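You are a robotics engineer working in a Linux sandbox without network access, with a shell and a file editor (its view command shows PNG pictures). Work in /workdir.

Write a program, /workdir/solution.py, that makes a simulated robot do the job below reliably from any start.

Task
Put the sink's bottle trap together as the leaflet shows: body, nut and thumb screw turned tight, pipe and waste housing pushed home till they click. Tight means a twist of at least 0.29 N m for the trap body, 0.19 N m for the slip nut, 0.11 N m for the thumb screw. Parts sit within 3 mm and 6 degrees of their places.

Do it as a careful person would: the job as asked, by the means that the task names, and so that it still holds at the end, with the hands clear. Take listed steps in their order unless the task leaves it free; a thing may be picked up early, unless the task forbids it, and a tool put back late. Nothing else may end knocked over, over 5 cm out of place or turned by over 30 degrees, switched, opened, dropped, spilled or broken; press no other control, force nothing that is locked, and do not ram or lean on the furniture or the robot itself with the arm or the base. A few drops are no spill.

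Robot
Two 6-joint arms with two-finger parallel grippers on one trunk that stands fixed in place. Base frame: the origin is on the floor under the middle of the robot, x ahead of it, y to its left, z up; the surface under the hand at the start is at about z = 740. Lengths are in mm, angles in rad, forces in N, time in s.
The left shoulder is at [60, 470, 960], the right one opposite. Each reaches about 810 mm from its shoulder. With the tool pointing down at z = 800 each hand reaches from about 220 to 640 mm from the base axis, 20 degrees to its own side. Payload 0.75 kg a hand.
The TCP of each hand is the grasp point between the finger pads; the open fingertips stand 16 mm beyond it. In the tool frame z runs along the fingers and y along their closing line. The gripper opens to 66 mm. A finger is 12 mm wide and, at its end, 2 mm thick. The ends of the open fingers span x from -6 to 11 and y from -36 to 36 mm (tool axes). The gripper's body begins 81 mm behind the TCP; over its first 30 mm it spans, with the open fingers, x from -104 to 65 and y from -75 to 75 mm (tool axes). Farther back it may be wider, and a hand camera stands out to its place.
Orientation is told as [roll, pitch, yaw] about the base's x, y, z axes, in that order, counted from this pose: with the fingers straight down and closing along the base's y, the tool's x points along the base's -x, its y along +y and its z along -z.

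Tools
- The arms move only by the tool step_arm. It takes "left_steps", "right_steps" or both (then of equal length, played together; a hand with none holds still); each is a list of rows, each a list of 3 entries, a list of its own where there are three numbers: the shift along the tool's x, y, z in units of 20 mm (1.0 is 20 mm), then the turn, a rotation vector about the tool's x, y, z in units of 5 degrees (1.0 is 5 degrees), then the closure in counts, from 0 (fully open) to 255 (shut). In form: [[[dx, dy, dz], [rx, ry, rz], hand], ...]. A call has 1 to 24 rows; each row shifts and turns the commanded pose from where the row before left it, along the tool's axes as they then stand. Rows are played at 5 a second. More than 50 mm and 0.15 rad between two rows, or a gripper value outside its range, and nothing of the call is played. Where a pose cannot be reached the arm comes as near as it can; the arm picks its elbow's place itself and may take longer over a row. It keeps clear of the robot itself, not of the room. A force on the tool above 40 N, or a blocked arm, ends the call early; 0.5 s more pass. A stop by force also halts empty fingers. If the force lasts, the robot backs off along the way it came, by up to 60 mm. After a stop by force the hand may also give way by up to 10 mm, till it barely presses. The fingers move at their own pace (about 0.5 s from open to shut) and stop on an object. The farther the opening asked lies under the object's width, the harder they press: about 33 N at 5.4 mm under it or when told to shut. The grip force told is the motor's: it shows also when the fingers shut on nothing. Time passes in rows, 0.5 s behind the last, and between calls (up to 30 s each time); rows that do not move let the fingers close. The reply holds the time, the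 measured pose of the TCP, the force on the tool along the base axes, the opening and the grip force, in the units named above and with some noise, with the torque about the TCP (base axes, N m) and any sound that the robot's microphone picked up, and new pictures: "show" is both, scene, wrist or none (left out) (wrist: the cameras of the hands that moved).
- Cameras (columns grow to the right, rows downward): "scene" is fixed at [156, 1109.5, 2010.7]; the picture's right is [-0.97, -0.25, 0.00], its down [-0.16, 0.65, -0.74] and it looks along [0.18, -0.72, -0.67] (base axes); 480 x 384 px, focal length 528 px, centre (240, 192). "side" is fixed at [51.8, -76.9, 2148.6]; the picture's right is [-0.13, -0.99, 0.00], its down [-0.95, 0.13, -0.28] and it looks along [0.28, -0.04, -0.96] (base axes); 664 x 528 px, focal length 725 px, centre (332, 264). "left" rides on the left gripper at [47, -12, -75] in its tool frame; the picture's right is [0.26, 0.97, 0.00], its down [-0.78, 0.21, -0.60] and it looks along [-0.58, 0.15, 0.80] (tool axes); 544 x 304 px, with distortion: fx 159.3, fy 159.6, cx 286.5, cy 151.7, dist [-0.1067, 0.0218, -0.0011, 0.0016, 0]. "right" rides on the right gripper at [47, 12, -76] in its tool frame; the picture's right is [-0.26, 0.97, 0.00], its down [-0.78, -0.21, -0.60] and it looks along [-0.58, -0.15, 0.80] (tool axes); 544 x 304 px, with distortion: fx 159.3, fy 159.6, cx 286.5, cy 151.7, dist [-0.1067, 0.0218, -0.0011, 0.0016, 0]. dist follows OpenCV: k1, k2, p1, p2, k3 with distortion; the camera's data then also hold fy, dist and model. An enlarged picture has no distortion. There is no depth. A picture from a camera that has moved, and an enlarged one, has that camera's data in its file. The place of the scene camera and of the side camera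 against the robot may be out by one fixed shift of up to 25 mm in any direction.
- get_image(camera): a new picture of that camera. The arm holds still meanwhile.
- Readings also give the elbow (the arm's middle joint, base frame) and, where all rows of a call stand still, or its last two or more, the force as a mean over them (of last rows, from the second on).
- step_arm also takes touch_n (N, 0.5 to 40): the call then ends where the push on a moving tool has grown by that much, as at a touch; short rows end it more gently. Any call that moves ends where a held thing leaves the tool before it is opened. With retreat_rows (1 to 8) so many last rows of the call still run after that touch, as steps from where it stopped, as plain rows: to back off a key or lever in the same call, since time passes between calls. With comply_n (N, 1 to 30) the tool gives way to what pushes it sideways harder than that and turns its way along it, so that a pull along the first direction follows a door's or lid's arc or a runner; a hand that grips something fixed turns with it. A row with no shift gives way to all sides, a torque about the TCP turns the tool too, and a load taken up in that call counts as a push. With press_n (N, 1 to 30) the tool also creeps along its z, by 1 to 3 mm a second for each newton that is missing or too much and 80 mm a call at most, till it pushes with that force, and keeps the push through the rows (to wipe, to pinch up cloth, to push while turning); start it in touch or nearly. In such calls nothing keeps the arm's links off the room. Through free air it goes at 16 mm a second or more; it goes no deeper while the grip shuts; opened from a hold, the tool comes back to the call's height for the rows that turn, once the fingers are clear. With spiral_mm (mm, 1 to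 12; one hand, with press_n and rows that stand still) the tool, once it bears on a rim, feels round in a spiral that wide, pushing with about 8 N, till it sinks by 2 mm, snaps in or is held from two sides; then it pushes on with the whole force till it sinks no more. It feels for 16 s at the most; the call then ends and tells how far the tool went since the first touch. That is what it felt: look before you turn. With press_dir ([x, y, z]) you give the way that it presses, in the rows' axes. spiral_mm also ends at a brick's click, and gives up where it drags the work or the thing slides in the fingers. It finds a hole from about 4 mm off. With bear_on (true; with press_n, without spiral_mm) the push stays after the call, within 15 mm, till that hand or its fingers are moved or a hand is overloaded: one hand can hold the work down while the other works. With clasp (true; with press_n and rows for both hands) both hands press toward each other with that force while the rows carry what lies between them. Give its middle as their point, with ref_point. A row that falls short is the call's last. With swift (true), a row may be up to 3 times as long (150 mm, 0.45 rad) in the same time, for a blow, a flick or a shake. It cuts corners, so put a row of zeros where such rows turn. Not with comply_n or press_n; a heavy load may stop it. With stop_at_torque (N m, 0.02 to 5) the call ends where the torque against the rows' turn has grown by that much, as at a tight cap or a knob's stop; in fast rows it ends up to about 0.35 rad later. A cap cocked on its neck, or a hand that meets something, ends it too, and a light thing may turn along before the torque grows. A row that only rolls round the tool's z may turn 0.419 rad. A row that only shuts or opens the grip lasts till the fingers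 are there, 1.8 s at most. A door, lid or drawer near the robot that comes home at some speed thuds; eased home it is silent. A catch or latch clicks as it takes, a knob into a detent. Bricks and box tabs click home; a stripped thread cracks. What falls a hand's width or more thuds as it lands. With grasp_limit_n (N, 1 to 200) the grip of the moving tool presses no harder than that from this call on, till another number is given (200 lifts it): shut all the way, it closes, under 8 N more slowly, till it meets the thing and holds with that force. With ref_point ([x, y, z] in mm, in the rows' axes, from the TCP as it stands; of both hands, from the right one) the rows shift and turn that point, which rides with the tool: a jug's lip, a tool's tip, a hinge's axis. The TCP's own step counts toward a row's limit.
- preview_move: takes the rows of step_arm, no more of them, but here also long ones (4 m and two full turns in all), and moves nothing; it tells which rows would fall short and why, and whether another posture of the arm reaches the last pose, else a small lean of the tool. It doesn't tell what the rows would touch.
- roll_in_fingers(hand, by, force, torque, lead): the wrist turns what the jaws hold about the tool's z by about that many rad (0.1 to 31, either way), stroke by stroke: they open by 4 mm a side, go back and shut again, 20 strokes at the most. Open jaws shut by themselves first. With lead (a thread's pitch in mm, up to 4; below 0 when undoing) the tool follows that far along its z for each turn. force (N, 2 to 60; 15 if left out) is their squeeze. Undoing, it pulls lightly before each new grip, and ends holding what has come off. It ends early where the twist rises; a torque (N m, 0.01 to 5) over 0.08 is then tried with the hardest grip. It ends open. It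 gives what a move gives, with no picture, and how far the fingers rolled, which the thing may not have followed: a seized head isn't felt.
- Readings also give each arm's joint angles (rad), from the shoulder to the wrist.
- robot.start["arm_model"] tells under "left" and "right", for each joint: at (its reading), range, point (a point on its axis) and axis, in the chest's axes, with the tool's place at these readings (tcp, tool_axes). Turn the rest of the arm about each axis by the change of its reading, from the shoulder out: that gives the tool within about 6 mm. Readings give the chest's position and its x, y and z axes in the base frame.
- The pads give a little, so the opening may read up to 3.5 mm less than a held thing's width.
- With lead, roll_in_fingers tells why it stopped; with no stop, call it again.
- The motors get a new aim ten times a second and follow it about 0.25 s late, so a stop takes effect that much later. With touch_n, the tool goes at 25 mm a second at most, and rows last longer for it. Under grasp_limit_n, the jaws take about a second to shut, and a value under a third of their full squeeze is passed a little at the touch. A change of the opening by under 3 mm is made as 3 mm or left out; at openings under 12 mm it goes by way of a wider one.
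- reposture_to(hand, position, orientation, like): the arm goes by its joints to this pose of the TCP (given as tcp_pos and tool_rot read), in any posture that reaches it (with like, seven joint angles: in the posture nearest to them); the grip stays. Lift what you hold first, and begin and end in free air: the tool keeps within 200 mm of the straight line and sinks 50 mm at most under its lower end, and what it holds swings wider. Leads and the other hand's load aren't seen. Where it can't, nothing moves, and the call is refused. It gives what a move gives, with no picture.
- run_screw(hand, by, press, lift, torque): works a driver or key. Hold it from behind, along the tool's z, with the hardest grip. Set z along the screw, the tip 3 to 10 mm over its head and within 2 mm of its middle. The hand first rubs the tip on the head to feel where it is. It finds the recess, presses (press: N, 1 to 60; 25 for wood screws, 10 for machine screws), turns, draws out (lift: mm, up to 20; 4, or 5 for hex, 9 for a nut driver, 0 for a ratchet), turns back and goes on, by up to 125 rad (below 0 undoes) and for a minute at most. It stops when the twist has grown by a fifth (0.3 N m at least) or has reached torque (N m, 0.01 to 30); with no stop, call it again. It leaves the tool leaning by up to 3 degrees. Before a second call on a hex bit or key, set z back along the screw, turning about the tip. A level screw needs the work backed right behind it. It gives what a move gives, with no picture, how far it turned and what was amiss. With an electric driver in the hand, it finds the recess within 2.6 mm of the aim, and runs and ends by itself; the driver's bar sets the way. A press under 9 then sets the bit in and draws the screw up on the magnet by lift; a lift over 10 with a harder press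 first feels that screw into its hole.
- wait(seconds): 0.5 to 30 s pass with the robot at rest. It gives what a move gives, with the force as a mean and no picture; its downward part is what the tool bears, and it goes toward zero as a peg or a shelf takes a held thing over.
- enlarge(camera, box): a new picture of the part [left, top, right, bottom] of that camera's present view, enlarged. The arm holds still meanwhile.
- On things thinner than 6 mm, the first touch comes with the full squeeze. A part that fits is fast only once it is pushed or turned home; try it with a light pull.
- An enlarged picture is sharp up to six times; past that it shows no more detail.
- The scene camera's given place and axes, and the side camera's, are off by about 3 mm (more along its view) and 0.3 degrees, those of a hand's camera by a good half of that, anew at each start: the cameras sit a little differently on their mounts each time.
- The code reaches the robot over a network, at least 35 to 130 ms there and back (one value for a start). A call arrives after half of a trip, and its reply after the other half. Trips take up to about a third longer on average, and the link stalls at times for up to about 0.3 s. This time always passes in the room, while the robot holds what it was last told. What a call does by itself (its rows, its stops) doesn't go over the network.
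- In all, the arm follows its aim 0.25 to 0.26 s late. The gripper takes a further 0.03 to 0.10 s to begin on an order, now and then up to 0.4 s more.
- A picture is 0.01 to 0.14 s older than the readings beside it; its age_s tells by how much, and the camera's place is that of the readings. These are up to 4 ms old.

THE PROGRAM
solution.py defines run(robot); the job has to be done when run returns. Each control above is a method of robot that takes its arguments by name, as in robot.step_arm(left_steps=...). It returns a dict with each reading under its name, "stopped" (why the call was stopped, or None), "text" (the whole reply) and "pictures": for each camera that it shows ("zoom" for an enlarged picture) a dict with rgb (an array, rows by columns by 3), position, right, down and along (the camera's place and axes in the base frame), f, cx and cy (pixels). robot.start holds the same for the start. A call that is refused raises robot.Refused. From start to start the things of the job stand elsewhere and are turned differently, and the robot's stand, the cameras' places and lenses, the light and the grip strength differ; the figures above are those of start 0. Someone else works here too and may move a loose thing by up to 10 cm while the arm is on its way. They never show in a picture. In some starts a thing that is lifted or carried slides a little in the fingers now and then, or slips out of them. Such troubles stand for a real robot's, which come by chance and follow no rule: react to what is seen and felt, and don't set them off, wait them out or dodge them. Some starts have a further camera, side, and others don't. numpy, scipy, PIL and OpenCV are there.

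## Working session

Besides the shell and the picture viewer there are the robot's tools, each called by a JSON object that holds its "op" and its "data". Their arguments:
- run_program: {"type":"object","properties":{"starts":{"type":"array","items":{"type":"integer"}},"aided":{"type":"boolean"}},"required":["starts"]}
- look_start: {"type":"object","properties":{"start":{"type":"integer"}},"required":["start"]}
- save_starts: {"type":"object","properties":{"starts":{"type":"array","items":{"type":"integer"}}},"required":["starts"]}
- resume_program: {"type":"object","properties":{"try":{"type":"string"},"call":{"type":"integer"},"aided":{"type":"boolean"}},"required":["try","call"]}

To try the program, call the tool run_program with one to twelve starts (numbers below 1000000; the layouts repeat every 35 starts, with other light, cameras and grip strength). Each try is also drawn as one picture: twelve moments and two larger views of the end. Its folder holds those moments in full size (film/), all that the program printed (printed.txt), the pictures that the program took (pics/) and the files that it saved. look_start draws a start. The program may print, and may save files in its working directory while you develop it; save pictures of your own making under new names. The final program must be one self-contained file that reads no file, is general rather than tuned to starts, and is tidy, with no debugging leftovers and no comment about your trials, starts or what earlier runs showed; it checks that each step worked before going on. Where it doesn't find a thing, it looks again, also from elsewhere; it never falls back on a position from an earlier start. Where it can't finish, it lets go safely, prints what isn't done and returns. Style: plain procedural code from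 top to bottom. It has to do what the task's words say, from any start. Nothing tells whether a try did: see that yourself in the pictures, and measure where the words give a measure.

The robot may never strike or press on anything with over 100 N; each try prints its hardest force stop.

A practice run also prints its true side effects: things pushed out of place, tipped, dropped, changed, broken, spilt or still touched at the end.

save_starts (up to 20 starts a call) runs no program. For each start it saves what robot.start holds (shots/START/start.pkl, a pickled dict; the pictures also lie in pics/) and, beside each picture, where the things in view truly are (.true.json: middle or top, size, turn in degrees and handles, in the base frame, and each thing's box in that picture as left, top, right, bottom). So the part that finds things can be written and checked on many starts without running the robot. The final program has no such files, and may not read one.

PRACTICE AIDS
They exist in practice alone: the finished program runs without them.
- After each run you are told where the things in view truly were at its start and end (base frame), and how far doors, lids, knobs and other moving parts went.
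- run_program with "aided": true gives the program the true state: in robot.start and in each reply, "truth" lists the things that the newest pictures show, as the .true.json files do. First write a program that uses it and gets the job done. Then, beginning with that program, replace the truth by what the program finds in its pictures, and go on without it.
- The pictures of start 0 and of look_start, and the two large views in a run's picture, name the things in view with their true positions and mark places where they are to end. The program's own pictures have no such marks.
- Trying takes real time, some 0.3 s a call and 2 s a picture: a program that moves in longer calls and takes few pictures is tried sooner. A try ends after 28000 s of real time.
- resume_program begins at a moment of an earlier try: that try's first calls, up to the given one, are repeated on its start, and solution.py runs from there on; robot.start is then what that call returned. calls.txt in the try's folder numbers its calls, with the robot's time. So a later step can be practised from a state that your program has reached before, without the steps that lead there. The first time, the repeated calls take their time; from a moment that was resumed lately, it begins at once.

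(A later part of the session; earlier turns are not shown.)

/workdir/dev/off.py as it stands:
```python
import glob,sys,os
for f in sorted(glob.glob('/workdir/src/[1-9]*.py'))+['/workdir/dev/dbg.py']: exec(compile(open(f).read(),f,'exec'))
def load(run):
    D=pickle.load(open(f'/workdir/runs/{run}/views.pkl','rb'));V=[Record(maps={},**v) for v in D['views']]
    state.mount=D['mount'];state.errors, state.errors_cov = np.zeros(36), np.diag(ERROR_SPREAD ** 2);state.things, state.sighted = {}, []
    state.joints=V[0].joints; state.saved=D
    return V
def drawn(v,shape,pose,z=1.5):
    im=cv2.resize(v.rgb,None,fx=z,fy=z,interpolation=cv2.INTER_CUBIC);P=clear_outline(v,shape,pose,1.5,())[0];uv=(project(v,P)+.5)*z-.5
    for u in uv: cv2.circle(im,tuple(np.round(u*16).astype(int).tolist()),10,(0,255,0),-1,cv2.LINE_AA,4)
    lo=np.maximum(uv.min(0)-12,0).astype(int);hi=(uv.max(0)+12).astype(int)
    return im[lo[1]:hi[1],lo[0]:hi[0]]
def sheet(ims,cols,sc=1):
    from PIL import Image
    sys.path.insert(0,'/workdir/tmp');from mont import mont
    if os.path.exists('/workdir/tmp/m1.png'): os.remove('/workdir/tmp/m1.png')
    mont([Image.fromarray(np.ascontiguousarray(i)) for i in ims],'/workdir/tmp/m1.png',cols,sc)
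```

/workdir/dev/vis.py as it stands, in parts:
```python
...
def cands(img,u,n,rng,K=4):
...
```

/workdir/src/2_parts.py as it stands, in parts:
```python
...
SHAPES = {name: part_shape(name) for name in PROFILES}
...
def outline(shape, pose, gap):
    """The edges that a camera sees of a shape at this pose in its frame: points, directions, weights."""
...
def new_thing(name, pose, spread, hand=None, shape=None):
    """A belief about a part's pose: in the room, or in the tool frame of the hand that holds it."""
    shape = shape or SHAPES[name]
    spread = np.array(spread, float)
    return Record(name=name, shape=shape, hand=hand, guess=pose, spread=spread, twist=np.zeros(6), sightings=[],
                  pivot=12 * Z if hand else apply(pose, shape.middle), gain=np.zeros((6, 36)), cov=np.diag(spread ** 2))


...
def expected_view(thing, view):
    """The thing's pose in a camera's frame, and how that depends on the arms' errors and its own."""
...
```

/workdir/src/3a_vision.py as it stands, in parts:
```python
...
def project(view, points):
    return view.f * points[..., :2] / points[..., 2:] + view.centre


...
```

```bash
cd /workdir && cat > tmp/c2.py <<'E'
exec(open('/workdir/dev/off.py').read())
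ims=[]
for run,n,at in [('014_start8','bowl','bowl'),('014_start8','block','-'),('013_start1','block','-'),('013_start1','screw','-'),('014_start4','strainer','strainer'),('014_start8','strainer','strainer')]:
    V=load(run);c=max([c for c in pickle.load(open(f'runs/{run}/cands.pkl','rb')) if c.name==n and c.at==at],key=lambda c:c.merit)
    v=[v for v in V if v.call==c.view][0];P=outline(SHAPES[n],expected_view(new_thing(n,c.pose,[1]*6),v)[0],3)[0];im=v.rgb.copy()
    for u in project(v,P): cv2.circle(im,tuple(np.round(u).astype(int).tolist()),0,(0,255,0))
    ims.append(im)
sheet(ims,3)
E
python tmp/c2.py
```

```text
(no output)
```

View /workdir/tmp/m1.png

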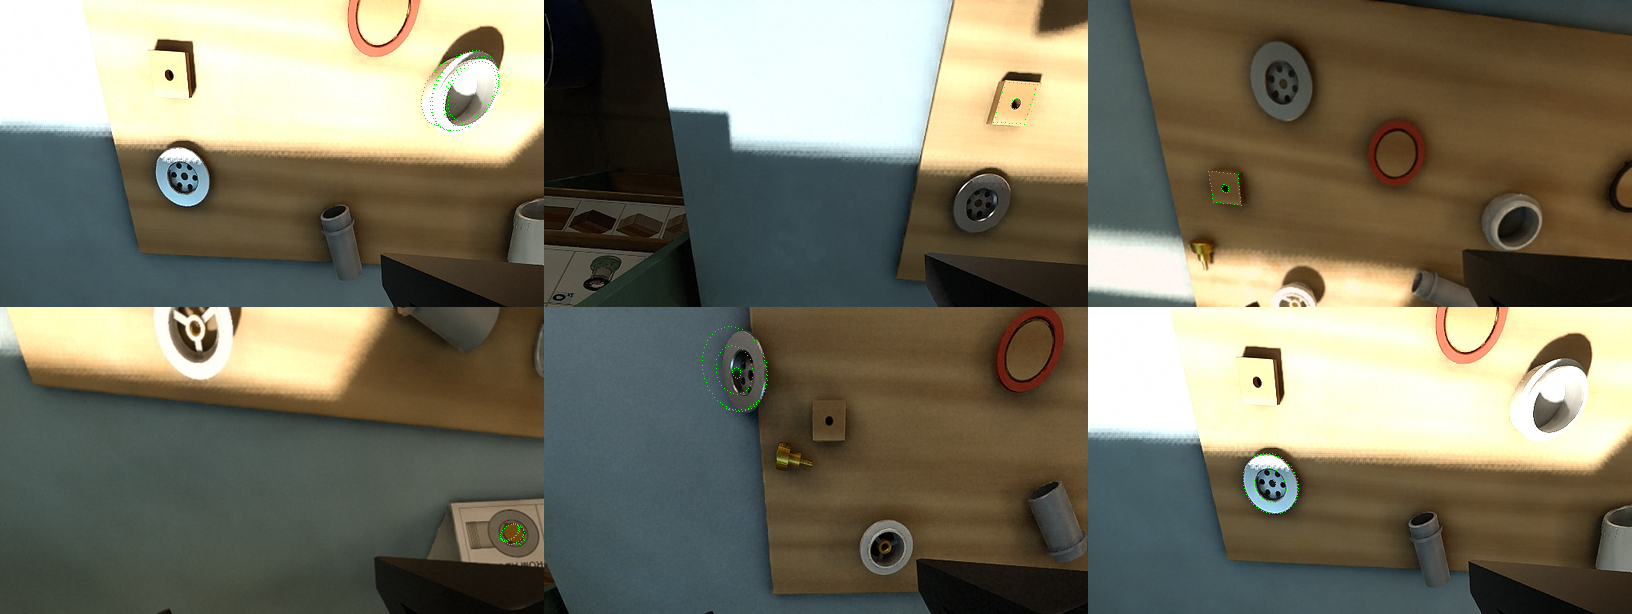

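```bash
cd /workdir && ls && ls src dev tmp runs
```

```text
build.sh
dev
pics
runs
shots
solution.py
src
start0
tmp
dev:
base0.py
dbg.py
e1.py
kin.py
off.py
vis.py

runs:
002_start0
003_start0
004_start0
005_start0
006_start0
006_start14
007_start14
008_start0
008_start14
008_start9
009_start0
010_start0
011_start0
012_start0
012_start9
013_start1
014_start12
014_start16
014_start17
014_start4
014_start7
014_start8

src:
1_geometry.py
2_parts.py
3a_vision.py
3b_finding.py
4_motion.py
5_looking.py

tmp:
a1.py
a2.py
a3.py
a4.py
a5.py
a6.py
a7.py
a8.py
a9.py
b1.py
b2.py
b3.py
ba.py
c1.py
c2.py
fing.py
m1.png
m2.png
mont.py
o1
obs.pkl
obs2.pkl
show.py
sv.py
tr.py
views.pkl
views2.pkl
```

```bash
cd /workdir && cat build.sh && cat src/1_geometry.py src/2_parts.py
```

```text
#!/bin/bash
# ./build.sh            -> final;  ./build.sh exp.py -> with dev tools and an experiment
cd /workdir; cat src/[1-9]*.py > solution.py
if [ -n "$1" ]; then cat dev/dbg.py "$@" >> solution.py; fi
python -c "compile(open('solution.py').read(),'s','exec')"
"""Puts the bottle trap together in the leaflet's order.

The hand cameras find the parts by fitting their outlines. Every fit also refines a model of
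each arm's own errors, so that the arms can be steered by their joint readings.
Lengths are in mm, angles in rad, poses are 4x4 matrices.
"""
import itertools
from types import SimpleNamespace as Record

import cv2
import numpy as np
from numpy.linalg import norm
from scipy.spatial import ConvexHull

# ---------------------------------------------------------------- geometry

X, Y, Z = np.eye(3)
PI = np.pi


def rot(vector):
    return cv2.Rodrigues(np.array(vector, float))[0]


def rotvec(matrix):
    return cv2.Rodrigues(np.array(matrix[:3, :3]))[0].ravel()


def frame(turn=np.eye(3), place=(0, 0, 0)):
    pose = np.eye(4)
    pose[:3, :3], pose[:3, 3] = turn, place
    return pose


def shift(vector):
    return frame(place=vector)


def inv(pose):
    return frame(pose[:3, :3].T, -pose[:3, 3] @ pose[:3, :3])


def apply(pose, points):
    return np.asarray(points) @ pose[:3, :3].T + pose[:3, 3]


def unit(vector):
    return vector / (norm(vector, axis=-1, keepdims=True) + 1e-12)


def skew(v):
    return np.array([[0, -v[2], v[1]], [v[2], 0, -v[0]], [-v[1], v[0], 0]])


def angle(a, b):
    return np.arccos(np.clip(unit(a) @ unit(b), -1, 1))


def heading(yaw):
    return np.array([np.cos(yaw), np.sin(yaw), 0])


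def twisted(pose, twist, about):
    """The pose shifted by twist[:3] and turned by twist[3:] about a point."""
    turn = rot(twist[3:])
    return frame(turn, about + twist[:3] - turn @ about) @ pose


def carry_twist(source, target):
    """Maps a twist about one point to the same motion told about another point."""
    matrix = np.eye(6)
    matrix[:3, 3:] = skew(source - target)
    return matrix


def turn_twist(turn):
    matrix = np.zeros((6, 6))
    matrix[:3, :3] = matrix[3:, 3:] = turn
    return matrix


def pointing(yaw, tilt=0.0, spin=0.0):
    """Tool axes: fingers down, then raised by tilt toward yaw, then rolled by spin."""
    return rot(Z * yaw) @ rot(Y * (PI - tilt)) @ rot(Z * spin)


# ---------------------------------------------------------------- the arms

HANDS = ("left", "right")
OTHER = {"left": "right", "right": "left"}
SIDE = {"left": 1, "right": -1}
SHOULDER = {hand: np.array([60.0, 470 * SIDE[hand], 960]) for hand in HANDS}
JOINT_AXES = (2, 1, 1, 2, 1, 2)
LINKS = np.array([[0, 0, 0], [59.55, 0, 300], [0, 0, 0], [0, 0, 300], [0, 0, 0], [0, 0, 199.75]])
JOINT_LOW = np.array([-3.0, -1.75, 0.42, -2.95, 0.25, -3.0])
JOINT_HIGH = np.array([3.0, 1.20, 3.05, 2.95, 2.15, 3.0])

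# An arm's errors: joint offsets, shift and turn of its foot, shift and turn of its camera.
ERROR_SPREAD = np.tile([.02, .015, .015, .04, .02, .04] + [3] * 3 + [.01] * 3 + [2] * 3 + [.008] * 3, 2)
ERROR_SLOT = {"left": slice(0, 18), "right": slice(18, 36)}

state = Record()


def chain(hand, joints):
    """The tool's pose by the motors' readings, and each joint's axis and place."""
    turn, place, axes, places = np.eye(3), SHOULDER[hand], [], []
    for value, axis, link in zip(joints, JOINT_AXES, LINKS):
        axes.append(turn[:, axis])
        places.append(place)
        turn = turn @ rot((X, Y, Z)[axis] * value)
        place = place + turn @ link
    return frame(turn, place), np.array(axes), np.array(places)


def read_pose(hand, joints):
    return chain(hand, joints)[0]


def jacobian(hand, joints):
    pose, axes, places = chain(hand, joints)
    return np.vstack([np.cross(axes, pose[:3, 3] - places).T, axes.T])


def read_joints(hand, pose):
    """The joints at which the motors would read this pose; None out of reach."""
    wrist = apply(pose, -LINKS[5]) - SHOULDER[hand]
    upper, fore, crank = norm(LINKS[1]), norm(LINKS[3]), np.arctan2(LINKS[1, 0], LINKS[1, 2])
    cosine = (wrist @ wrist - upper ** 2 - fore ** 2) / (2 * upper * fore)
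    if abs(cosine) > 1:
        return None
    bend = np.arccos(cosine)
    waist = np.arctan2(wrist[1], wrist[0])
    lean = np.arctan2(norm(wrist[:2]), wrist[2]) - np.arctan2(fore * np.sin(bend), upper + fore * cosine)
    m = (rot(Z * waist) @ rot(Y * (lean + bend))).T @ pose[:3, :3]
    return np.array([waist, lean - crank, bend + crank, np.arctan2(m[1, 2], m[0, 2]),
                     np.arccos(np.clip(m[2, 2], -1, 1)), np.arctan2(m[2, 1], -m[2, 0])])


def joints_near(hand, joints, pose, hold):
    """The joints that read this pose, found from close ones; hold weighs keeping to those."""
    now, scale = read_pose(hand, joints), np.repeat([1 / 200, 1], 3)
    miss = np.r_[pose[:3, 3] - now[:3, 3], rotvec(pose @ inv(now))] * scale
    system = np.vstack([jacobian(hand, joints) * scale[:, None], hold * np.eye(6)])
    return joints + np.linalg.lstsq(system, np.r_[miss, np.zeros(6)], rcond=None)[0]


def foot_pose(hand):
    return twisted(np.eye(4), state.errors[ERROR_SLOT[hand]][6:12], SHOULDER[hand])


def tool_pose(hand, joints=None):
    """Where the tool truly is at these joint readings."""
    joints = state.joints[hand] if joints is None else joints
    return foot_pose(hand) @ read_pose(hand, joints + state.errors[ERROR_SLOT[hand]][:6])


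def joints_for(hand, pose):
    """The joint readings that truly put the tool at this pose; None where there are none."""
    joints = read_joints(hand, inv(foot_pose(hand)) @ pose)
    if joints is None:
        return None
    joints = joints - state.errors[ERROR_SLOT[hand]][:6]
    return joints if (joints > JOINT_LOW).all() and (joints < JOINT_HIGH).all() else None


def camera_mount(hand):
    mount = state.mount[hand]
    return twisted(mount, state.errors[ERROR_SLOT[hand]][12:], mount[:3, 3])


def bearing(hand, place):
    return np.arctan2(place[1] - SHOULDER[hand][1], place[0] - SHOULDER[hand][0])


def reach(hand, place):
    return norm((place - SHOULDER[hand])[:2])


# ---------------------------------------------------------------- the parts' shapes

TABLE_TOP, BOARD_TOP = 740.0, 752.0

# Sections of the round parts: radius, height, and whether that corner shows as an edge
# (-1: neither it nor the side that follows is a real outline).
PROFILES = {
    "bowl": [(0, 0, 0), (26, 0, 1), (26, 27, 0), (29, 27, 1), (29, 30, 1), (24.3, 30, 0), (24.3, 41.2, 1),
             (23, 43, 1), (20.9, 43, 1), (20.9, 3, 0), (0, 3, 0)],
    "seal": [(25, 0, 0), (28.5, 0, 1), (28.5, 3, 1), (25, 3, 1)],
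    "body": [(25.4, 0, 1), (28.5, 0, 1), (28.5, 14, 1), (27.6, 14, 0), (27.6, 61, 1), (25.7, 63, 1), (23.1, 63, 0),
             (23.1, 78, 1), (20.9, 78, 1), (20.9, 74.5, 0), (16.4, 74.5, 1), (16.4, 58, 0), (24.7, 58, 0)],
    "washer": [(16.4, 0, 0), (20.5, 0, 1), (20.5, 6, 1), (17.5, 6, 1), (16.4, 5, 1)],
    "nut": [(23.8, 0, 1), (27.5, 0, 1), (27.5, 18, 1), (26.5, 19, 1), (17.5, 19, 1), (16.7, 18, 0), (16.7, 16, 1),
            (23.8, 16, 0)],
    "pipe": [(13, 0, 1), (15, 0, 1), (16, 1.2, 1), (16, 67, 0), (19, 67, 1), (19, 71, 1), (16, 71, 0),
             (16, 83.8, 1), (15, 85, 1), (13, 85, 1)],
    "housing": [(16.7, 0, 0), (19.8, 0, 1), (19.8, 18.4, 0), (28.5, 27, 1), (28.5, 36, 1), (21.2, 36, 0),
                (21.2, 38, 1), (20.4, 39, 1), (18.2, 39, 1), (18.2, 20, 0)],
    "gasket": [(22, 0, 0), (28.5, 0, 1), (28.5, 4, 1), (22, 4, 1)],
    "strainer": [(3.8, 0, 0), (17, 0, 1), (17, 9.5, 0), (29, 9.5, 1), (29, 11, 0), (28.2, 12, 1), (16.4, 12, 1),
                 (15.6, 11, 0), (15.6, 2, 0), (3.8, 2, 1)],
    "screw": [(0, 0, 0), (2, 0, 1), (3, 1, 0), (3, 14, 0), (7, 14, 1), (7, 25, 0), (12, 25, 1), (12, 36.2, 1),
              (11, 37, 1), (0, 37, 0)],
    "block": [(3.8, 0, 0), (15, 0, -1), (15, 16, 0), (3.8, 16, 1)],
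}
OUTLET = [(12, 20, 0), (15, 20, 0), (15, 51.5, 1), (12, 51.5, 1)]
BOSS = [(3, 20, 0), (7, 20, -1), (7, 28, 1), (3, 28, 1)]


def make_shape(pieces, lines=()):
    """Round pieces, each with its pose in the shape's frame, and straight edges."""
    pieces = [(np.array(profile, float), pose) for profile, pose in pieces]
    rims = [apply(pose, [r * heading(yaw) + z * Z for r, z, _ in profile for yaw in np.arange(16) * PI / 8])
            for profile, pose in pieces]
    points = np.vstack(rims + [np.array(line) for line in lines])
    hull = points[ConvexHull(points).vertices]
    middle = Z * (hull[:, 2].min() + hull[:, 2].max()) / 2
    return Record(pieces=pieces, lines=lines, hull=hull, middle=middle, height=hull[:, 2].max(),
                  size=norm(hull - middle, axis=1).max())


def part_shape(name):
    pieces, lines = [(PROFILES[name], np.eye(4))], []
    if name == "body":
        pieces.append((OUTLET, frame(rot(Y * PI / 2), Z * 38)))
    if name == "housing":
        pieces.append((BOSS, np.eye(4)))
    if name == "block":
        corners = [21.2 * heading(PI / 4 + k * PI / 2) + 16 * Z for k in range(5)]
        lines = list(zip(corners, corners[1:]))
    return make_shape(pieces, lines)


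SHAPES = {name: part_shape(name) for name in PROFILES}


def ray_hits(shape, origins, ways):
    """How far along each ray it crosses the shape's faces (nan for a miss)."""
    found = []
    for profile, pose in shape.pieces:
        a, b = profile[:, :2], np.roll(profile[:, :2], -1, 0)
        flat = a[:, 1] == b[:, 1]
        slope = (b[:, 0] - a[:, 0]) / np.where(flat, 1, b[:, 1] - a[:, 1])
        px, py, pz = apply(inv(pose), origins).T[:, :, None]
        dx, dy, dz = (ways @ pose[:3, :3]).T[:, :, None]
        r0, r1 = a[:, 0] + slope * (pz - a[:, 1]), slope * dz
        qa, qb, qc = dx * dx + dy * dy - r1 * r1, px * dx + py * dy - r0 * r1, px * px + py * py - r0 * r0
        with np.errstate(all="ignore"):
            root = np.sqrt(qb * qb - qa * qc)
            for t in ((root - qb) / qa, (-root - qb) / qa):
                z = pz + t * dz
                found.append(np.where(~flat & ((z - a[:, 1]) * (z - b[:, 1]) <= 0), t, np.nan))
            t = (a[flat, 1] - pz) / dz
            r = np.hypot(px + t * dx, py + t * dy)
            found.append(np.where((r - a[flat, 0]) * (r - b[flat, 0]) <= 0, t, np.nan))
    return np.hstack(found)


def piece_edges(profile, eye, gap):
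    """Rows of point, direction and outward normal along a round piece's rims and flanks."""
    sides = np.roll(profile[:, :2], -1, 0) - profile[:, :2]
    lengths = norm(sides, axis=1)
    normals = np.c_[sides[:, 1], -sides[:, 0]] / lengths[:, None]
    rows = []
    for i, (r, z, shows) in enumerate(profile):
        if shows > 0:
            count = max(12, int(2 * PI * r / gap))
            yaw = np.arange(count) * 2 * PI / count
            out = np.stack([np.cos(yaw), np.sin(yaw), 0 * yaw], 1)
            corner = normals[i] + normals[i - 1]
            rows.append(np.stack([r * out + z * Z, out @ skew(-Z), corner[0] * out + corner[1] * Z], 1))
        if shows >= 0 and normals[i, 0] > .3 and lengths[i] > 1.2:
            cosine = (r - normals[i, 1] / normals[i, 0] * (eye[2] - z)) / (norm(eye[:2]) + 1e-9)
            for sign in (1, -1) if abs(cosine) < 1 else ():
                out = heading(np.arctan2(eye[1], eye[0]) + sign * np.arccos(cosine))
                along = sides[i, 0] * out + sides[i, 1] * Z
                count = max(1, int(lengths[i] / gap))
                flank = np.tile([r * out + z * Z, along / lengths[i], normals[i, 0] * out + normals[i, 1] * Z],
                                (count, 1, 1))
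                flank[:, 0] += (np.arange(count)[:, None] + .5) / count * along
                rows.append(flank)
    return np.concatenate(rows)


def outline(shape, pose, gap):
    """The edges that a camera sees of a shape at this pose in its frame: points, directions, weights."""
    eye = inv(pose)[:3, 3]
    rows = []
    for profile, place in shape.pieces:
        rows.append(piece_edges(profile, apply(inv(place), eye), gap) @ place[:3, :3].T)
        rows[-1][:, 0] += place[:3, 3]
    for a, b in shape.lines:
        rows.append([[point, unit(b - a), Z] for point in np.linspace(a, b, int(norm(b - a) / gap))])
    points, ways, normals = np.concatenate(rows).transpose(1, 0, 2)
    hits = ray_hits(shape, points + .03 * normals, unit(eye - points))
    seen = ~(hits > 0).any(1)
    weights = np.where(~(hits < 0).any(1), 1, np.where((hits > -1.5).any(1), .4, .8))
    return apply(pose, points[seen]), ways[seen] @ pose[:3, :3].T, weights[seen]


# A finger's corners in the tool frame, y counted outward from its pad.
FINGER = np.array([(x, y, z) for xs, ys, z in (((-6, 8), (0, 3), 16), ((-19, 19), (2, 28), -40), ((-21, 21), (0, 42), -70))
                   for x in xs for y in ys], float)


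def finger_corners(width):
    return [(FINGER + Y * width / 2) * [1, sign, 1] for sign in (1, -1)]


# ---------------------------------------------------------------- where things are

def new_thing(name, pose, spread, hand=None, shape=None):
    """A belief about a part's pose: in the room, or in the tool frame of the hand that holds it."""
    shape = shape or SHAPES[name]
    spread = np.array(spread, float)
    return Record(name=name, shape=shape, hand=hand, guess=pose, spread=spread, twist=np.zeros(6), sightings=[],
                  pivot=12 * Z if hand else apply(pose, shape.middle), gain=np.zeros((6, 36)), cov=np.diag(spread ** 2))


def own_pose(thing):
    return twisted(thing.guess, thing.twist, thing.pivot)


def pose_of(thing):
    return tool_pose(thing.hand) @ own_pose(thing) if thing.hand else own_pose(thing)


def middle_of(thing):
    return apply(pose_of(thing), thing.shape.middle)


def arm_effect(hand, joints, point):
    """How a point that rides on the tool moves with the arm's joint and foot errors."""
    _, axes, places = chain(hand, joints + state.errors[ERROR_SLOT[hand]][:6])
    return np.hstack([np.vstack([np.cross(axes, point - places).T, axes.T]), carry_twist(SHOULDER[hand], point)])


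def expected_view(thing, view):
    """The thing's pose in a camera's frame, and how that depends on the arms' errors and its own."""
    tool = tool_pose(view.hand, view.joints[view.hand])
    camera = tool @ camera_mount(view.hand)
    parent = tool_pose(thing.hand, view.joints[thing.hand]) if thing.hand else np.eye(4)
    pose = parent @ own_pose(thing)
    middle = apply(pose, thing.shape.middle)
    by_arms = np.zeros((6, 36))
    by_arms[:, ERROR_SLOT[view.hand]] = -np.hstack([arm_effect(view.hand, view.joints[view.hand], middle),
                                                    carry_twist(camera[:3, 3], middle) @ turn_twist(tool[:3, :3])])
    if thing.hand:
        by_arms[:, ERROR_SLOT[thing.hand]][:, :12] += arm_effect(thing.hand, view.joints[thing.hand], middle)
    by_own = carry_twist(apply(parent, thing.pivot + thing.twist[:3]), middle) @ turn_twist(parent[:3, :3])
    to_camera = turn_twist(camera[:3, :3].T)
    return inv(camera) @ pose, to_camera @ by_arms, to_camera @ by_own


def pose_gap(shape, a, b):
    """The twist about the shape's middle that leads from pose b to pose a."""
    return np.r_[apply(a, shape.middle) - apply(b, shape.middle), rotvec(a @ inv(b))]


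def adjust(rounds=2):
    """Fits the arms' errors and the things' poses to all sightings so far."""
    for _ in range(rounds):
        normal, pull = np.diag(ERROR_SPREAD ** -2), -state.errors / ERROR_SPREAD ** 2
        for thing in state.sighted:
            block, side = np.zeros((42, 42)), np.zeros(42)
            for sighting in thing.sightings:
                pose, by_arms, by_own = expected_view(thing, sighting)
                miss = sighting.offset - pose_gap(thing.shape, pose, sighting.pose)
                sighting.misfit = miss @ sighting.weight @ miss
                effect = np.hstack([by_arms, by_own])
                weighed = effect.T @ sighting.weight / (1 + sighting.age * sighting.misfit / 20)
                block += weighed @ effect
                side += weighed @ miss
                sighting.age = 1
            thing.cov = np.linalg.inv(block[36:, 36:] + np.diag(thing.spread ** -2))
            thing.gain = thing.cov @ block[36:, :36]
            step = thing.cov @ (side[36:] - thing.twist / thing.spread ** 2)
            thing.twist = thing.twist + step
            normal += block[:36, :36] - block[:36, 36:] @ thing.gain
            pull += side[:36] - block[:36, 36:] @ step
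        state.errors_cov = np.linalg.inv(normal)
        step = state.errors_cov @ pull
        state.errors = state.errors + step
        for thing in state.sighted:
            thing.twist = thing.twist - thing.gain @ step


def add_sighting(thing, sighting):
    if not thing.sightings:
        state.sighted.append(thing)
    thing.sightings.append(sighting)
    adjust()
```

```bash
cd /workdir && cat src/3a_vision.py src/3b_finding.py
```

```text
# ---------------------------------------------------------------- pictures

def picture_pose(picture):
    return frame(rot(rotvec(np.c_[picture["right"], picture["down"], picture["along"]])), picture["position"])


def snapshot(hand, box):
    """An enlarged picture of a hand camera, with the arms' joints at that moment."""
    picture = state.robot.enlarge(camera=hand, box=[int(v) for v in box])["pictures"]["zoom"]
    state.joints[hand] = joints_near(hand, state.joints[hand], picture_pose(picture) @ inv(state.mount[hand]), .03)
    return Record(hand=hand, joints=dict(state.joints), widths=dict(state.width), rgb=np.asarray(picture["rgb"]),
                  f=picture["f"], centre=np.array([picture["cx"], picture["cy"]]), maps={})


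def box_around(hand, points):
    """The part of a hand camera's picture that holds these points of the room."""
    lens = state.lens[hand]
    seen = apply(inv(tool_pose(hand) @ camera_mount(hand)), points)
    flat = np.clip(seen[:, :2] / np.maximum(seen[:, 2:], 10), -2, 2)
    r2 = (flat ** 2).sum(1, keepdims=True)
    pixels = lens["f"] * flat * (1 + lens["dist"][0] * r2 + lens["dist"][1] * r2 ** 2) + [lens["cx"], lens["cy"]]
    size = np.array(np.shape(lens["rgb"])[1::-1])
    span = size * np.clip((np.ptp(pixels, axis=0) / size).max(), 1 / 6, 1)
    corner = np.clip((pixels.min(0) + pixels.max(0) - span) / 2, 0, size - span)
    return np.r_[corner, corner + span]


def project(view, points):
    return view.f * points[..., :2] / points[..., 2:] + view.centre


def edge_normals(view, points, ways):
    along = unit(project(view, points + .1 * ways) - project(view, points))
    return np.c_[along[:, 1], -along[:, 0]]


def pixel_effect(view, points, normals, about):
    """How far each point's image moves along its normal for a twist of the thing."""
    push = view.f / points[:, 2:] * np.c_[normals, -(normals * points[:, :2]).sum(1) / points[:, 2]]
    return np.c_[push, np.cross(points - about, push)]


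def in_picture(view, points):
    pixels = project(view, points)
    return ((pixels > 2) & (pixels < np.array(view.rgb.shape[1::-1]) - 3)).all(1) & (points[:, 2] > 10)


def unhidden(view, points, others=()):
    """Which points (camera frame) are not behind a finger, the other arm or another thing."""
    to_camera = inv(tool_pose(view.hand, view.joints[view.hand]) @ camera_mount(view.hand))
    free = np.ones(len(points), bool)
    for hand in HANDS:
        for corners in finger_corners(view.widths[hand]):
            planes = ConvexHull(apply(to_camera @ tool_pose(hand, view.joints[hand]), corners)).equations
            slope = points @ planes[:, :3].T + 1e-9
            cut = (1.2 - planes[:, 3]) / slope
            free &= np.where(slope < 0, cut, 0).max(1) > np.where(slope > 0, cut, 1).min(1)
    centres, radii = arm_balls(OTHER[view.hand], view.joints[OTHER[view.hand]], 0)
    centres, ways = apply(to_camera, centres[radii > 10]), unit(points)
    along = np.clip(ways @ centres.T, 0, norm(points, axis=1, keepdims=True))
    free &= (norm(along[..., None] * ways[:, None] - centres, axis=2) > radii[radii > 10]).all(1)
    for other in others:
        pose = expected_view(other, view)[0]
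        middle = apply(pose, other.shape.middle)
        if len(points) and norm(np.cross(ways, middle), axis=1).min() < other.shape.size:
            hits = ray_hits(other.shape, apply(inv(pose), points), -ways @ pose[:3, :3])
            free &= ~((hits > 1) & (hits < norm(points, axis=1, keepdims=True))).any(1)
    return free


PAD = 200


def edge_maps(view, scale):
    """The picture's edges at a smaller scale, one padded map for each of twelve directions."""
    if scale not in view.maps:
        small = cv2.resize(view.rgb, None, fx=scale, fy=scale, interpolation=cv2.INTER_AREA)
        small = cv2.GaussianBlur(small.astype(np.float32), (0, 0), .6)
        gx, gy = cv2.Scharr(small, -1, 1, 0) / 32, cv2.Scharr(small, -1, 0, 1) / 32
        a, b = (gx * gx - gy * gy).sum(2), (2 * gx * gy).sum(2)
        strength = np.hypot(a, b) / (.35 + small.mean(2) / 150) ** 2
        strength, way = strength / (strength + 36), np.arctan2(b, a)
        maps = [strength * (np.maximum(np.cos(way - k * PI / 6), 0) ** 4 - .15) for k in range(12)]
        view.maps[scale] = np.array([np.pad(cv2.GaussianBlur(m, (0, 0), 1), PAD) for m in maps], np.float32)
    return view.maps[scale]


def shift_scores(view, scale, points, ways, weights, radius):
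    """How well an outline matches the picture's edges at each shift up to radius (scaled pixels)."""
    maps = edge_maps(view, scale)
    windows = np.lib.stride_tricks.sliding_window_view(maps, (2 * radius + 1,) * 2, axis=(1, 2))
    normals = edge_normals(view, points, ways)
    way = np.round(np.arctan2(normals[:, 1], normals[:, 0]) * 12 / PI).astype(int) % 12
    corner = np.round((project(view, points) + .5) * scale - .5).astype(int) + PAD - radius
    corner = np.clip(corner, 0, np.array(windows.shape[2:0:-1]) - 1)
    return np.tensordot(weights.astype(np.float32), windows[way, corner[:, 1], corner[:, 0]], 1) / weights.sum()


def clear_outline(view, shape, pose, gap, others):
    points, ways, weights = outline(shape, pose, gap)
    keep = in_picture(view, points) & unhidden(view, points, others)
    return points[keep], ways[keep], weights[keep], weights[keep].sum() / weights.sum()


def rough_fit(view, shape, pose, cov, others):
    """Searches the poses that the belief allows for the one whose outline matches best."""
    middle = apply(pose, shape.middle)
    points, ways, weights, _ = clear_outline(view, shape, pose, 2.5, others)
    if len(points) < 12:
        return pose
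    scale = min(1.0, round(1.4 * middle[2] / view.f, 2))
    effect = scale * np.array([pixel_effect(view, points, np.tile(n, (len(points), 1)), middle) for n in np.eye(2)])
    slide = effect.mean(1)
    slide_cov = slide @ cov @ slide.T + .01 * np.eye(2)
    per_slide = cov @ slide.T @ np.linalg.inv(slide_cov)
    rest = np.linalg.cholesky(cov - per_slide @ slide @ cov + 1e-10 * np.eye(6))
    across = scale * pixel_effect(view, points, edge_normals(view, points, ways), middle)
    _, sizes, modes = np.linalg.svd(across @ rest / np.sqrt(len(points)), full_matrices=False)
    radius = int(np.clip(3 * np.sqrt(slide_cov.diagonal().max()), 1, 70))
    slides = np.stack(np.meshgrid(*[np.arange(-radius, radius + 1)] * 2), -1)
    penalty = ((slides @ np.linalg.inv(slide_cov)) * slides).sum(2)
    counts = [min(int(2.2 * size + .3), most) for size, most in zip(sizes, (5, 2, 1))]
    best = (-np.inf, pose)
    for amounts in itertools.product(*[np.arange(-n, n + 1) * 2.6 / (n + .5) for n in counts]):
        twist = rest @ (amounts @ modes[:3])
        move = twisted(np.eye(4), twist, middle)
        scores = shift_scores(view, scale, apply(move, points), ways @ move[:3, :3].T, weights, radius)
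        scores = scores - .004 * (penalty + np.dot(amounts, amounts))
        if scores.max() > best[0]:
            best = (scores.max(), twisted(pose, twist + per_slide @ slides.reshape(-1, 2)[scores.argmax()], middle))
    return best[1]


def edges_across(image, pixels, normals, span):
    """The four strongest edges on a line across each outline point: offsets and strengths."""
    steps = np.arange(-span - 1.5, span + 1.6, .5)
    colours = 0
    for aside in (-1.5, 0, 1.5):
        start = pixels + aside * np.c_[-normals[:, 1], normals[:, 0]]
        at = (start[:, None] + steps[:, None] * normals[:, None]).astype(np.float32)
        colours = colours + cv2.remap(image, at[..., 0], at[..., 1], cv2.INTER_CUBIC, borderMode=cv2.BORDER_REPLICATE) / 3
    contrast = norm(colours[:, 2:] - colours[:, :-2], axis=2) / (.35 + colours[:, 1:-1].mean(2) / 150)
    a, b, c = contrast[:, :-2], contrast[:, 1:-1], contrast[:, 2:]
    peaks = np.where((b > a) & (b >= c), b, 0)
    offsets = steps[2:-2] + np.clip(.25 * (a - c) / np.minimum(a - 2 * b + c, -1e-6), -1, 1)
    order = np.argsort(-peaks, 1)[:, :4]
    return np.take_along_axis(offsets, order, 1), np.take_along_axis(peaks, order, 1)


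def match(view, thing, others=()):
    """Fits the thing's outline to a picture. The result's support is the share of it found as edges."""
    shape = thing.shape
    expected, by_arms, by_own = expected_view(thing, view)
    by_arms = by_arms - by_own @ thing.gain
    sight = apply(expected, shape.middle)
    noise = np.diag([.12] * 3 + [.012] * 3) ** 2
    noise[:3, :3] += np.outer(sight, sight) * (.2 / shape.size) ** 2
    cov = by_arms @ state.errors_cov @ by_arms.T + by_own @ thing.cov @ by_own.T + 4 * noise
    belief = np.linalg.inv(cov)
    pose = rough_fit(view, shape, expected, cov, others)
    if norm(pose_gap(shape, pose, expected) * np.repeat([1, shape.size], 3)) > 4:
        pose = rough_fit(view, shape, pose, np.linalg.inv(belief + np.diag([.1] * 3 + [100] * 3)), others)
    image = cv2.GaussianBlur(view.rgb.astype(np.float32), (0, 0), .7)
    zoom = view.f / sight[2]
    result = Record(hand=view.hand, joints=view.joints, support=0, share=0, age=0, pose=pose, surprise=0)
    for slack in (.6 * zoom + .5, .3 * zoom + .6, .15 * zoom + .6, .05 * zoom + .65, .05 * zoom + .65):
        points, ways, weights, result.share = clear_outline(view, shape, pose, 1, others)
        if len(points) < 30:
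            return result
        middle = apply(pose, shape.middle)
        normals = edge_normals(view, points, ways)
        offsets, strengths = edges_across(image, project(view, points), normals, int(3 * slack + 2))
        quality = strengths ** 2 / (strengths ** 2 + 36) * np.sqrt(strengths / (strengths[:, :1] + 1e-6))
        effect = pixel_effect(view, points, normals, middle)
        moved, twist = pose_gap(shape, pose, expected), np.zeros(6)
        for _ in range(8):
            odds = quality * np.exp(-.5 * ((offsets - (effect @ twist)[:, None]) / slack) ** 2)
            odds *= weights[:, None] / (odds.sum(1, keepdims=True) + .15)
            normal, pull = effect.T * odds.sum(1) @ effect / 4, effect.T @ (odds * offsets).sum(1) / 4
            twist = np.linalg.solve(normal + belief, pull - belief @ moved)
        result.pose, pose = pose, twisted(pose, twist, middle)
    result.offset = np.linalg.solve(normal + np.diag([1e-4] * 3 + [1] * 3), pull)
    result.weight = np.linalg.solve(np.eye(6) + normal @ noise, normal)
    result.support = odds.sum() / weights.sum()
    result.surprise = (moved + twist) @ belief @ (moved + twist)
    return result


# ---------------------------------------------------------------- finding parts in a picture

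# The leans of its axis (degrees) at which a part comes to rest; the first is how it is laid out.
RESTS = {"bowl": (0, 180, 84), "seal": (0,), "body": (91, 0, 180), "washer": (0,), "nut": (0, 180, 90),
         "pipe": (87.4, 0, 180), "housing": (0, 180, 72, 90), "gasket": (0,), "strainer": (0, 180, 38, 160),
         "screw": (90, 180, 68), "block": (0,)}
RINGS = ("seal", "washer", "gasket")
PEG_HEIGHT = 10.0


def resting_poses(name, shape, leans, level):
    """The part's poses at rest over the origin, in steps of yaw."""
    for lean in np.radians(leans):
        lying = np.sin(lean) > .1
        steps = int(shape.size * np.sin(lean)) if lying else 36 if name == "block" else 1
        for roll in (1.31, -1.31) if lying and shape.hull[:, 0].max() > 40 else (0,):
            for yaw in np.arange(9 if name == "block" else steps) * 2 * PI / steps:
                turn = rot(Z * yaw) @ rot(Y * lean) @ rot(Z * roll)
                yield frame(turn, np.r_[-(turn @ shape.middle)[:2], level - (shape.hull @ turn[2]).min()])


def from_above(view):
    """The picture redrawn as if its camera looked straight down, at one pixel to the mm."""
    camera = tool_pose(view.hand, view.joints[view.hand]) @ camera_mount(view.hand)
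    above = frame(pointing(0), camera[:3, 3])
    height = camera[2, 3] - BOARD_TOP - 15
    lens = np.array([[view.f, 0, view.centre[0]], [0, view.f, view.centre[1]], [0, 0, 1]])
    warp = np.diag([height, height, 1]) @ (inv(above) @ camera)[:3, :3] @ np.linalg.inv(lens)
    rows, columns = view.rgb.shape[:2]
    corners = np.array([[0, 0, 1], [columns, 0, 1], [0, rows, 1], [columns, rows, 1]]) @ warp.T
    corners = np.clip(corners[:, :2] / np.maximum(corners[:, 2:], .05), -520, 520)
    low = corners.min(0)
    warp = np.array([[1, 0, -low[0]], [0, 1, -low[1]], [0, 0, 1]]) @ warp
    rgb = cv2.warpPerspective(view.rgb, warp, (np.ptp(corners, axis=0) + 9).astype(int).tolist(),
                              borderMode=cv2.BORDER_REPLICATE)
    return Record(rgb=rgb, f=height, centre=-low, maps={}, pose=above, to_view=inv(camera) @ above)


def busy_spots(view, top):
    """Places on the table where edges of many directions meet, as they do on a part."""
    maps = np.maximum(edge_maps(top, .7)[:, PAD:-PAD, PAD:-PAD], 0)
    busy = np.sort([cv2.GaussianBlur(m, (0, 0), 13) for m in maps], axis=0)[:8].mean(0)
    rows, columns = np.nonzero((busy == cv2.dilate(busy, np.ones((25, 25)))) & (busy > .0025))
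    points = np.c_[np.c_[columns, rows] / .7 - top.centre, np.full(len(rows), top.f)]
    seen = apply(top.to_view, points)
    spots = apply(top.pose, points)[in_picture(view, seen) & unhidden(view, seen)]
    return spots[(spots[:, 0] > 170) & (spots[:, 0] < 780) & (np.abs(spots[:, 1]) < 680)]


def tints(rgb):
    """Redness and yellowness of colours, free of their brightness."""
    light = np.log(rgb + 8.0)
    return light[..., :2] - light[..., 1:]


def wood_tint(views):
    """The board's tint in a camera, by which that camera's colour cast is allowed for."""
    tint = tints(np.array([view.rgb[::4, ::4] for view in views])).reshape(-1, 2)
    warmth = tint @ [.5, .85]
    return np.median(tint[warmth > np.percentile(warmth, 90) - .2], 0)


def coloured_like(name, hand, rgb):
    """Which of these pixels have the colour of the part, of wood ("block") or of paper."""
    red, yellow = np.moveaxis(tints(rgb) - state.wood[hand], -1, 0)
    cool, crimson = -(1.05 * red + 1.75 * yellow), red - .55 * yellow
    light = np.log(rgb.mean(-1) + 8)
    if name == "seal":
        return (light < np.percentile(light, 65) - .55) & (cool < 1.9) & (crimson < .2)
    if name == "washer":
        return cool > 1.9
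    if name == "gasket":
        return crimson > .17
    if name == "screw":
        return (yellow > .15) & (crimson < -.13)
    if name == "block":
        return np.abs(cool) < .55
    if name == "paper":
        return (np.abs(cool - .95) < .3) & (np.abs(crimson) < .07)
    return (cool > .55) & (cool < 2) & (crimson < .17)


def colour_match(name, view, shape, pose):
    """From 0 to 1: the part's colour inside its outline, none in its bore, and no leaflet round it."""
    middle = apply(pose, shape.middle)
    across = unit(np.cross(middle, X))
    grid = np.linspace(-1.3, 1.3, 27) * shape.size
    points = (middle + grid[:, None, None] * across + grid[:, None] * unit(np.cross(middle, across))).reshape(-1, 3)
    points = points[in_picture(view, points) & unhidden(view, points)]
    inside = np.isfinite(ray_hits(shape, apply(inv(pose), points), unit(points) @ pose[:3, :3])).any(1)
    pixels = np.round(project(view, points)).astype(int)
    sides = ConvexHull(project(view, apply(pose, shape.hull))).equations
    outside = (pixels @ sides[:, :2].T + sides[:, 2]).max(1) > -1
    if inside.sum() < 5 or outside.sum() < 5:
        return 0
    rgb = view.rgb[pixels[:, 1], pixels[:, 0]]
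    like = coloured_like(name, view.hand, rgb)
    bore = ~inside & ~outside
    merit = like[inside].mean() * (1 - .6 * like[bore].sum() / (bore.sum() + 15))
    if name == "block":
        hole = norm(np.cross(unit(points), apply(pose, Z * shape.height)), axis=1).argsort()[:5]
        merit *= np.clip(2 - 2 * rgb[hole].mean() / rgb[inside].mean(), 0, 1)
    return merit * (1 - .8 * coloured_like("paper", view.hand, rgb)[outside].mean())


def candidates(view, wanted):
    """Likely poses in one picture for the wanted parts: {name: (shape, leans, level)}."""
    top = from_above(view)
    spots = busy_spots(view, top)
    found = []
    for name, (shape, leans, level) in wanted.items():
        poses = list(resting_poses(name, shape, leans, level))
        colour = cv2.blur(coloured_like(name, view.hand, top.rgb).astype(np.float32), (70, 70))
        bests = []
        for spot in spots:
            column, row = project(top, apply(inv(top.pose), spot)).astype(int)
            if colour[row, column] < (.15 if shape.size > 40 else .015):
                continue
            scored = []
            for pose in poses:
                pose = inv(top.pose) @ shift(spot * [1, 1, 0]) @ pose
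                scores = shift_scores(top, .7, *outline(shape, pose, shape.size / 10), 26)
                row, column = np.unravel_index(scores.argmax(), scores.shape)
                scored.append((scores.max(), shift(np.r_[column - 26, row - 26, 0] / .7) @ pose))
            for score, pose in sorted(scored, key=lambda pair: -pair[0])[:1 + len(poses) // 18]:
                bests.append((score * colour_match(name, view, shape, top.to_view @ pose), top.pose @ pose))
        for score, pose in sorted(bests, key=lambda pair: -pair[0])[:3 + len(poses) // 18]:
            if score > .03:
                thing = new_thing(name, pose, [3, 3, 6, .03, .03, .12])
                _, by_arms, by_own = expected_view(thing, view)
                thing.gain = np.linalg.solve(by_own, by_arms)
                sighting = match(view, thing)
                if sighting.share > .6:
                    seen = top.pose @ inv(top.to_view) @ sighting.pose
                    sight = apply(seen, shape.middle) - top.pose[:3, 3]
                    seen = shift(sight * (apply(pose, shape.middle) - apply(seen, shape.middle))[2] / sight[2]) @ seen
                    merit = sighting.support ** 2 * colour_match(name, view, shape, sighting.pose) * sighting.share ** .5
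                    found.append(Record(name=name, pose=seen, merit=merit, view=view))
    return found
```

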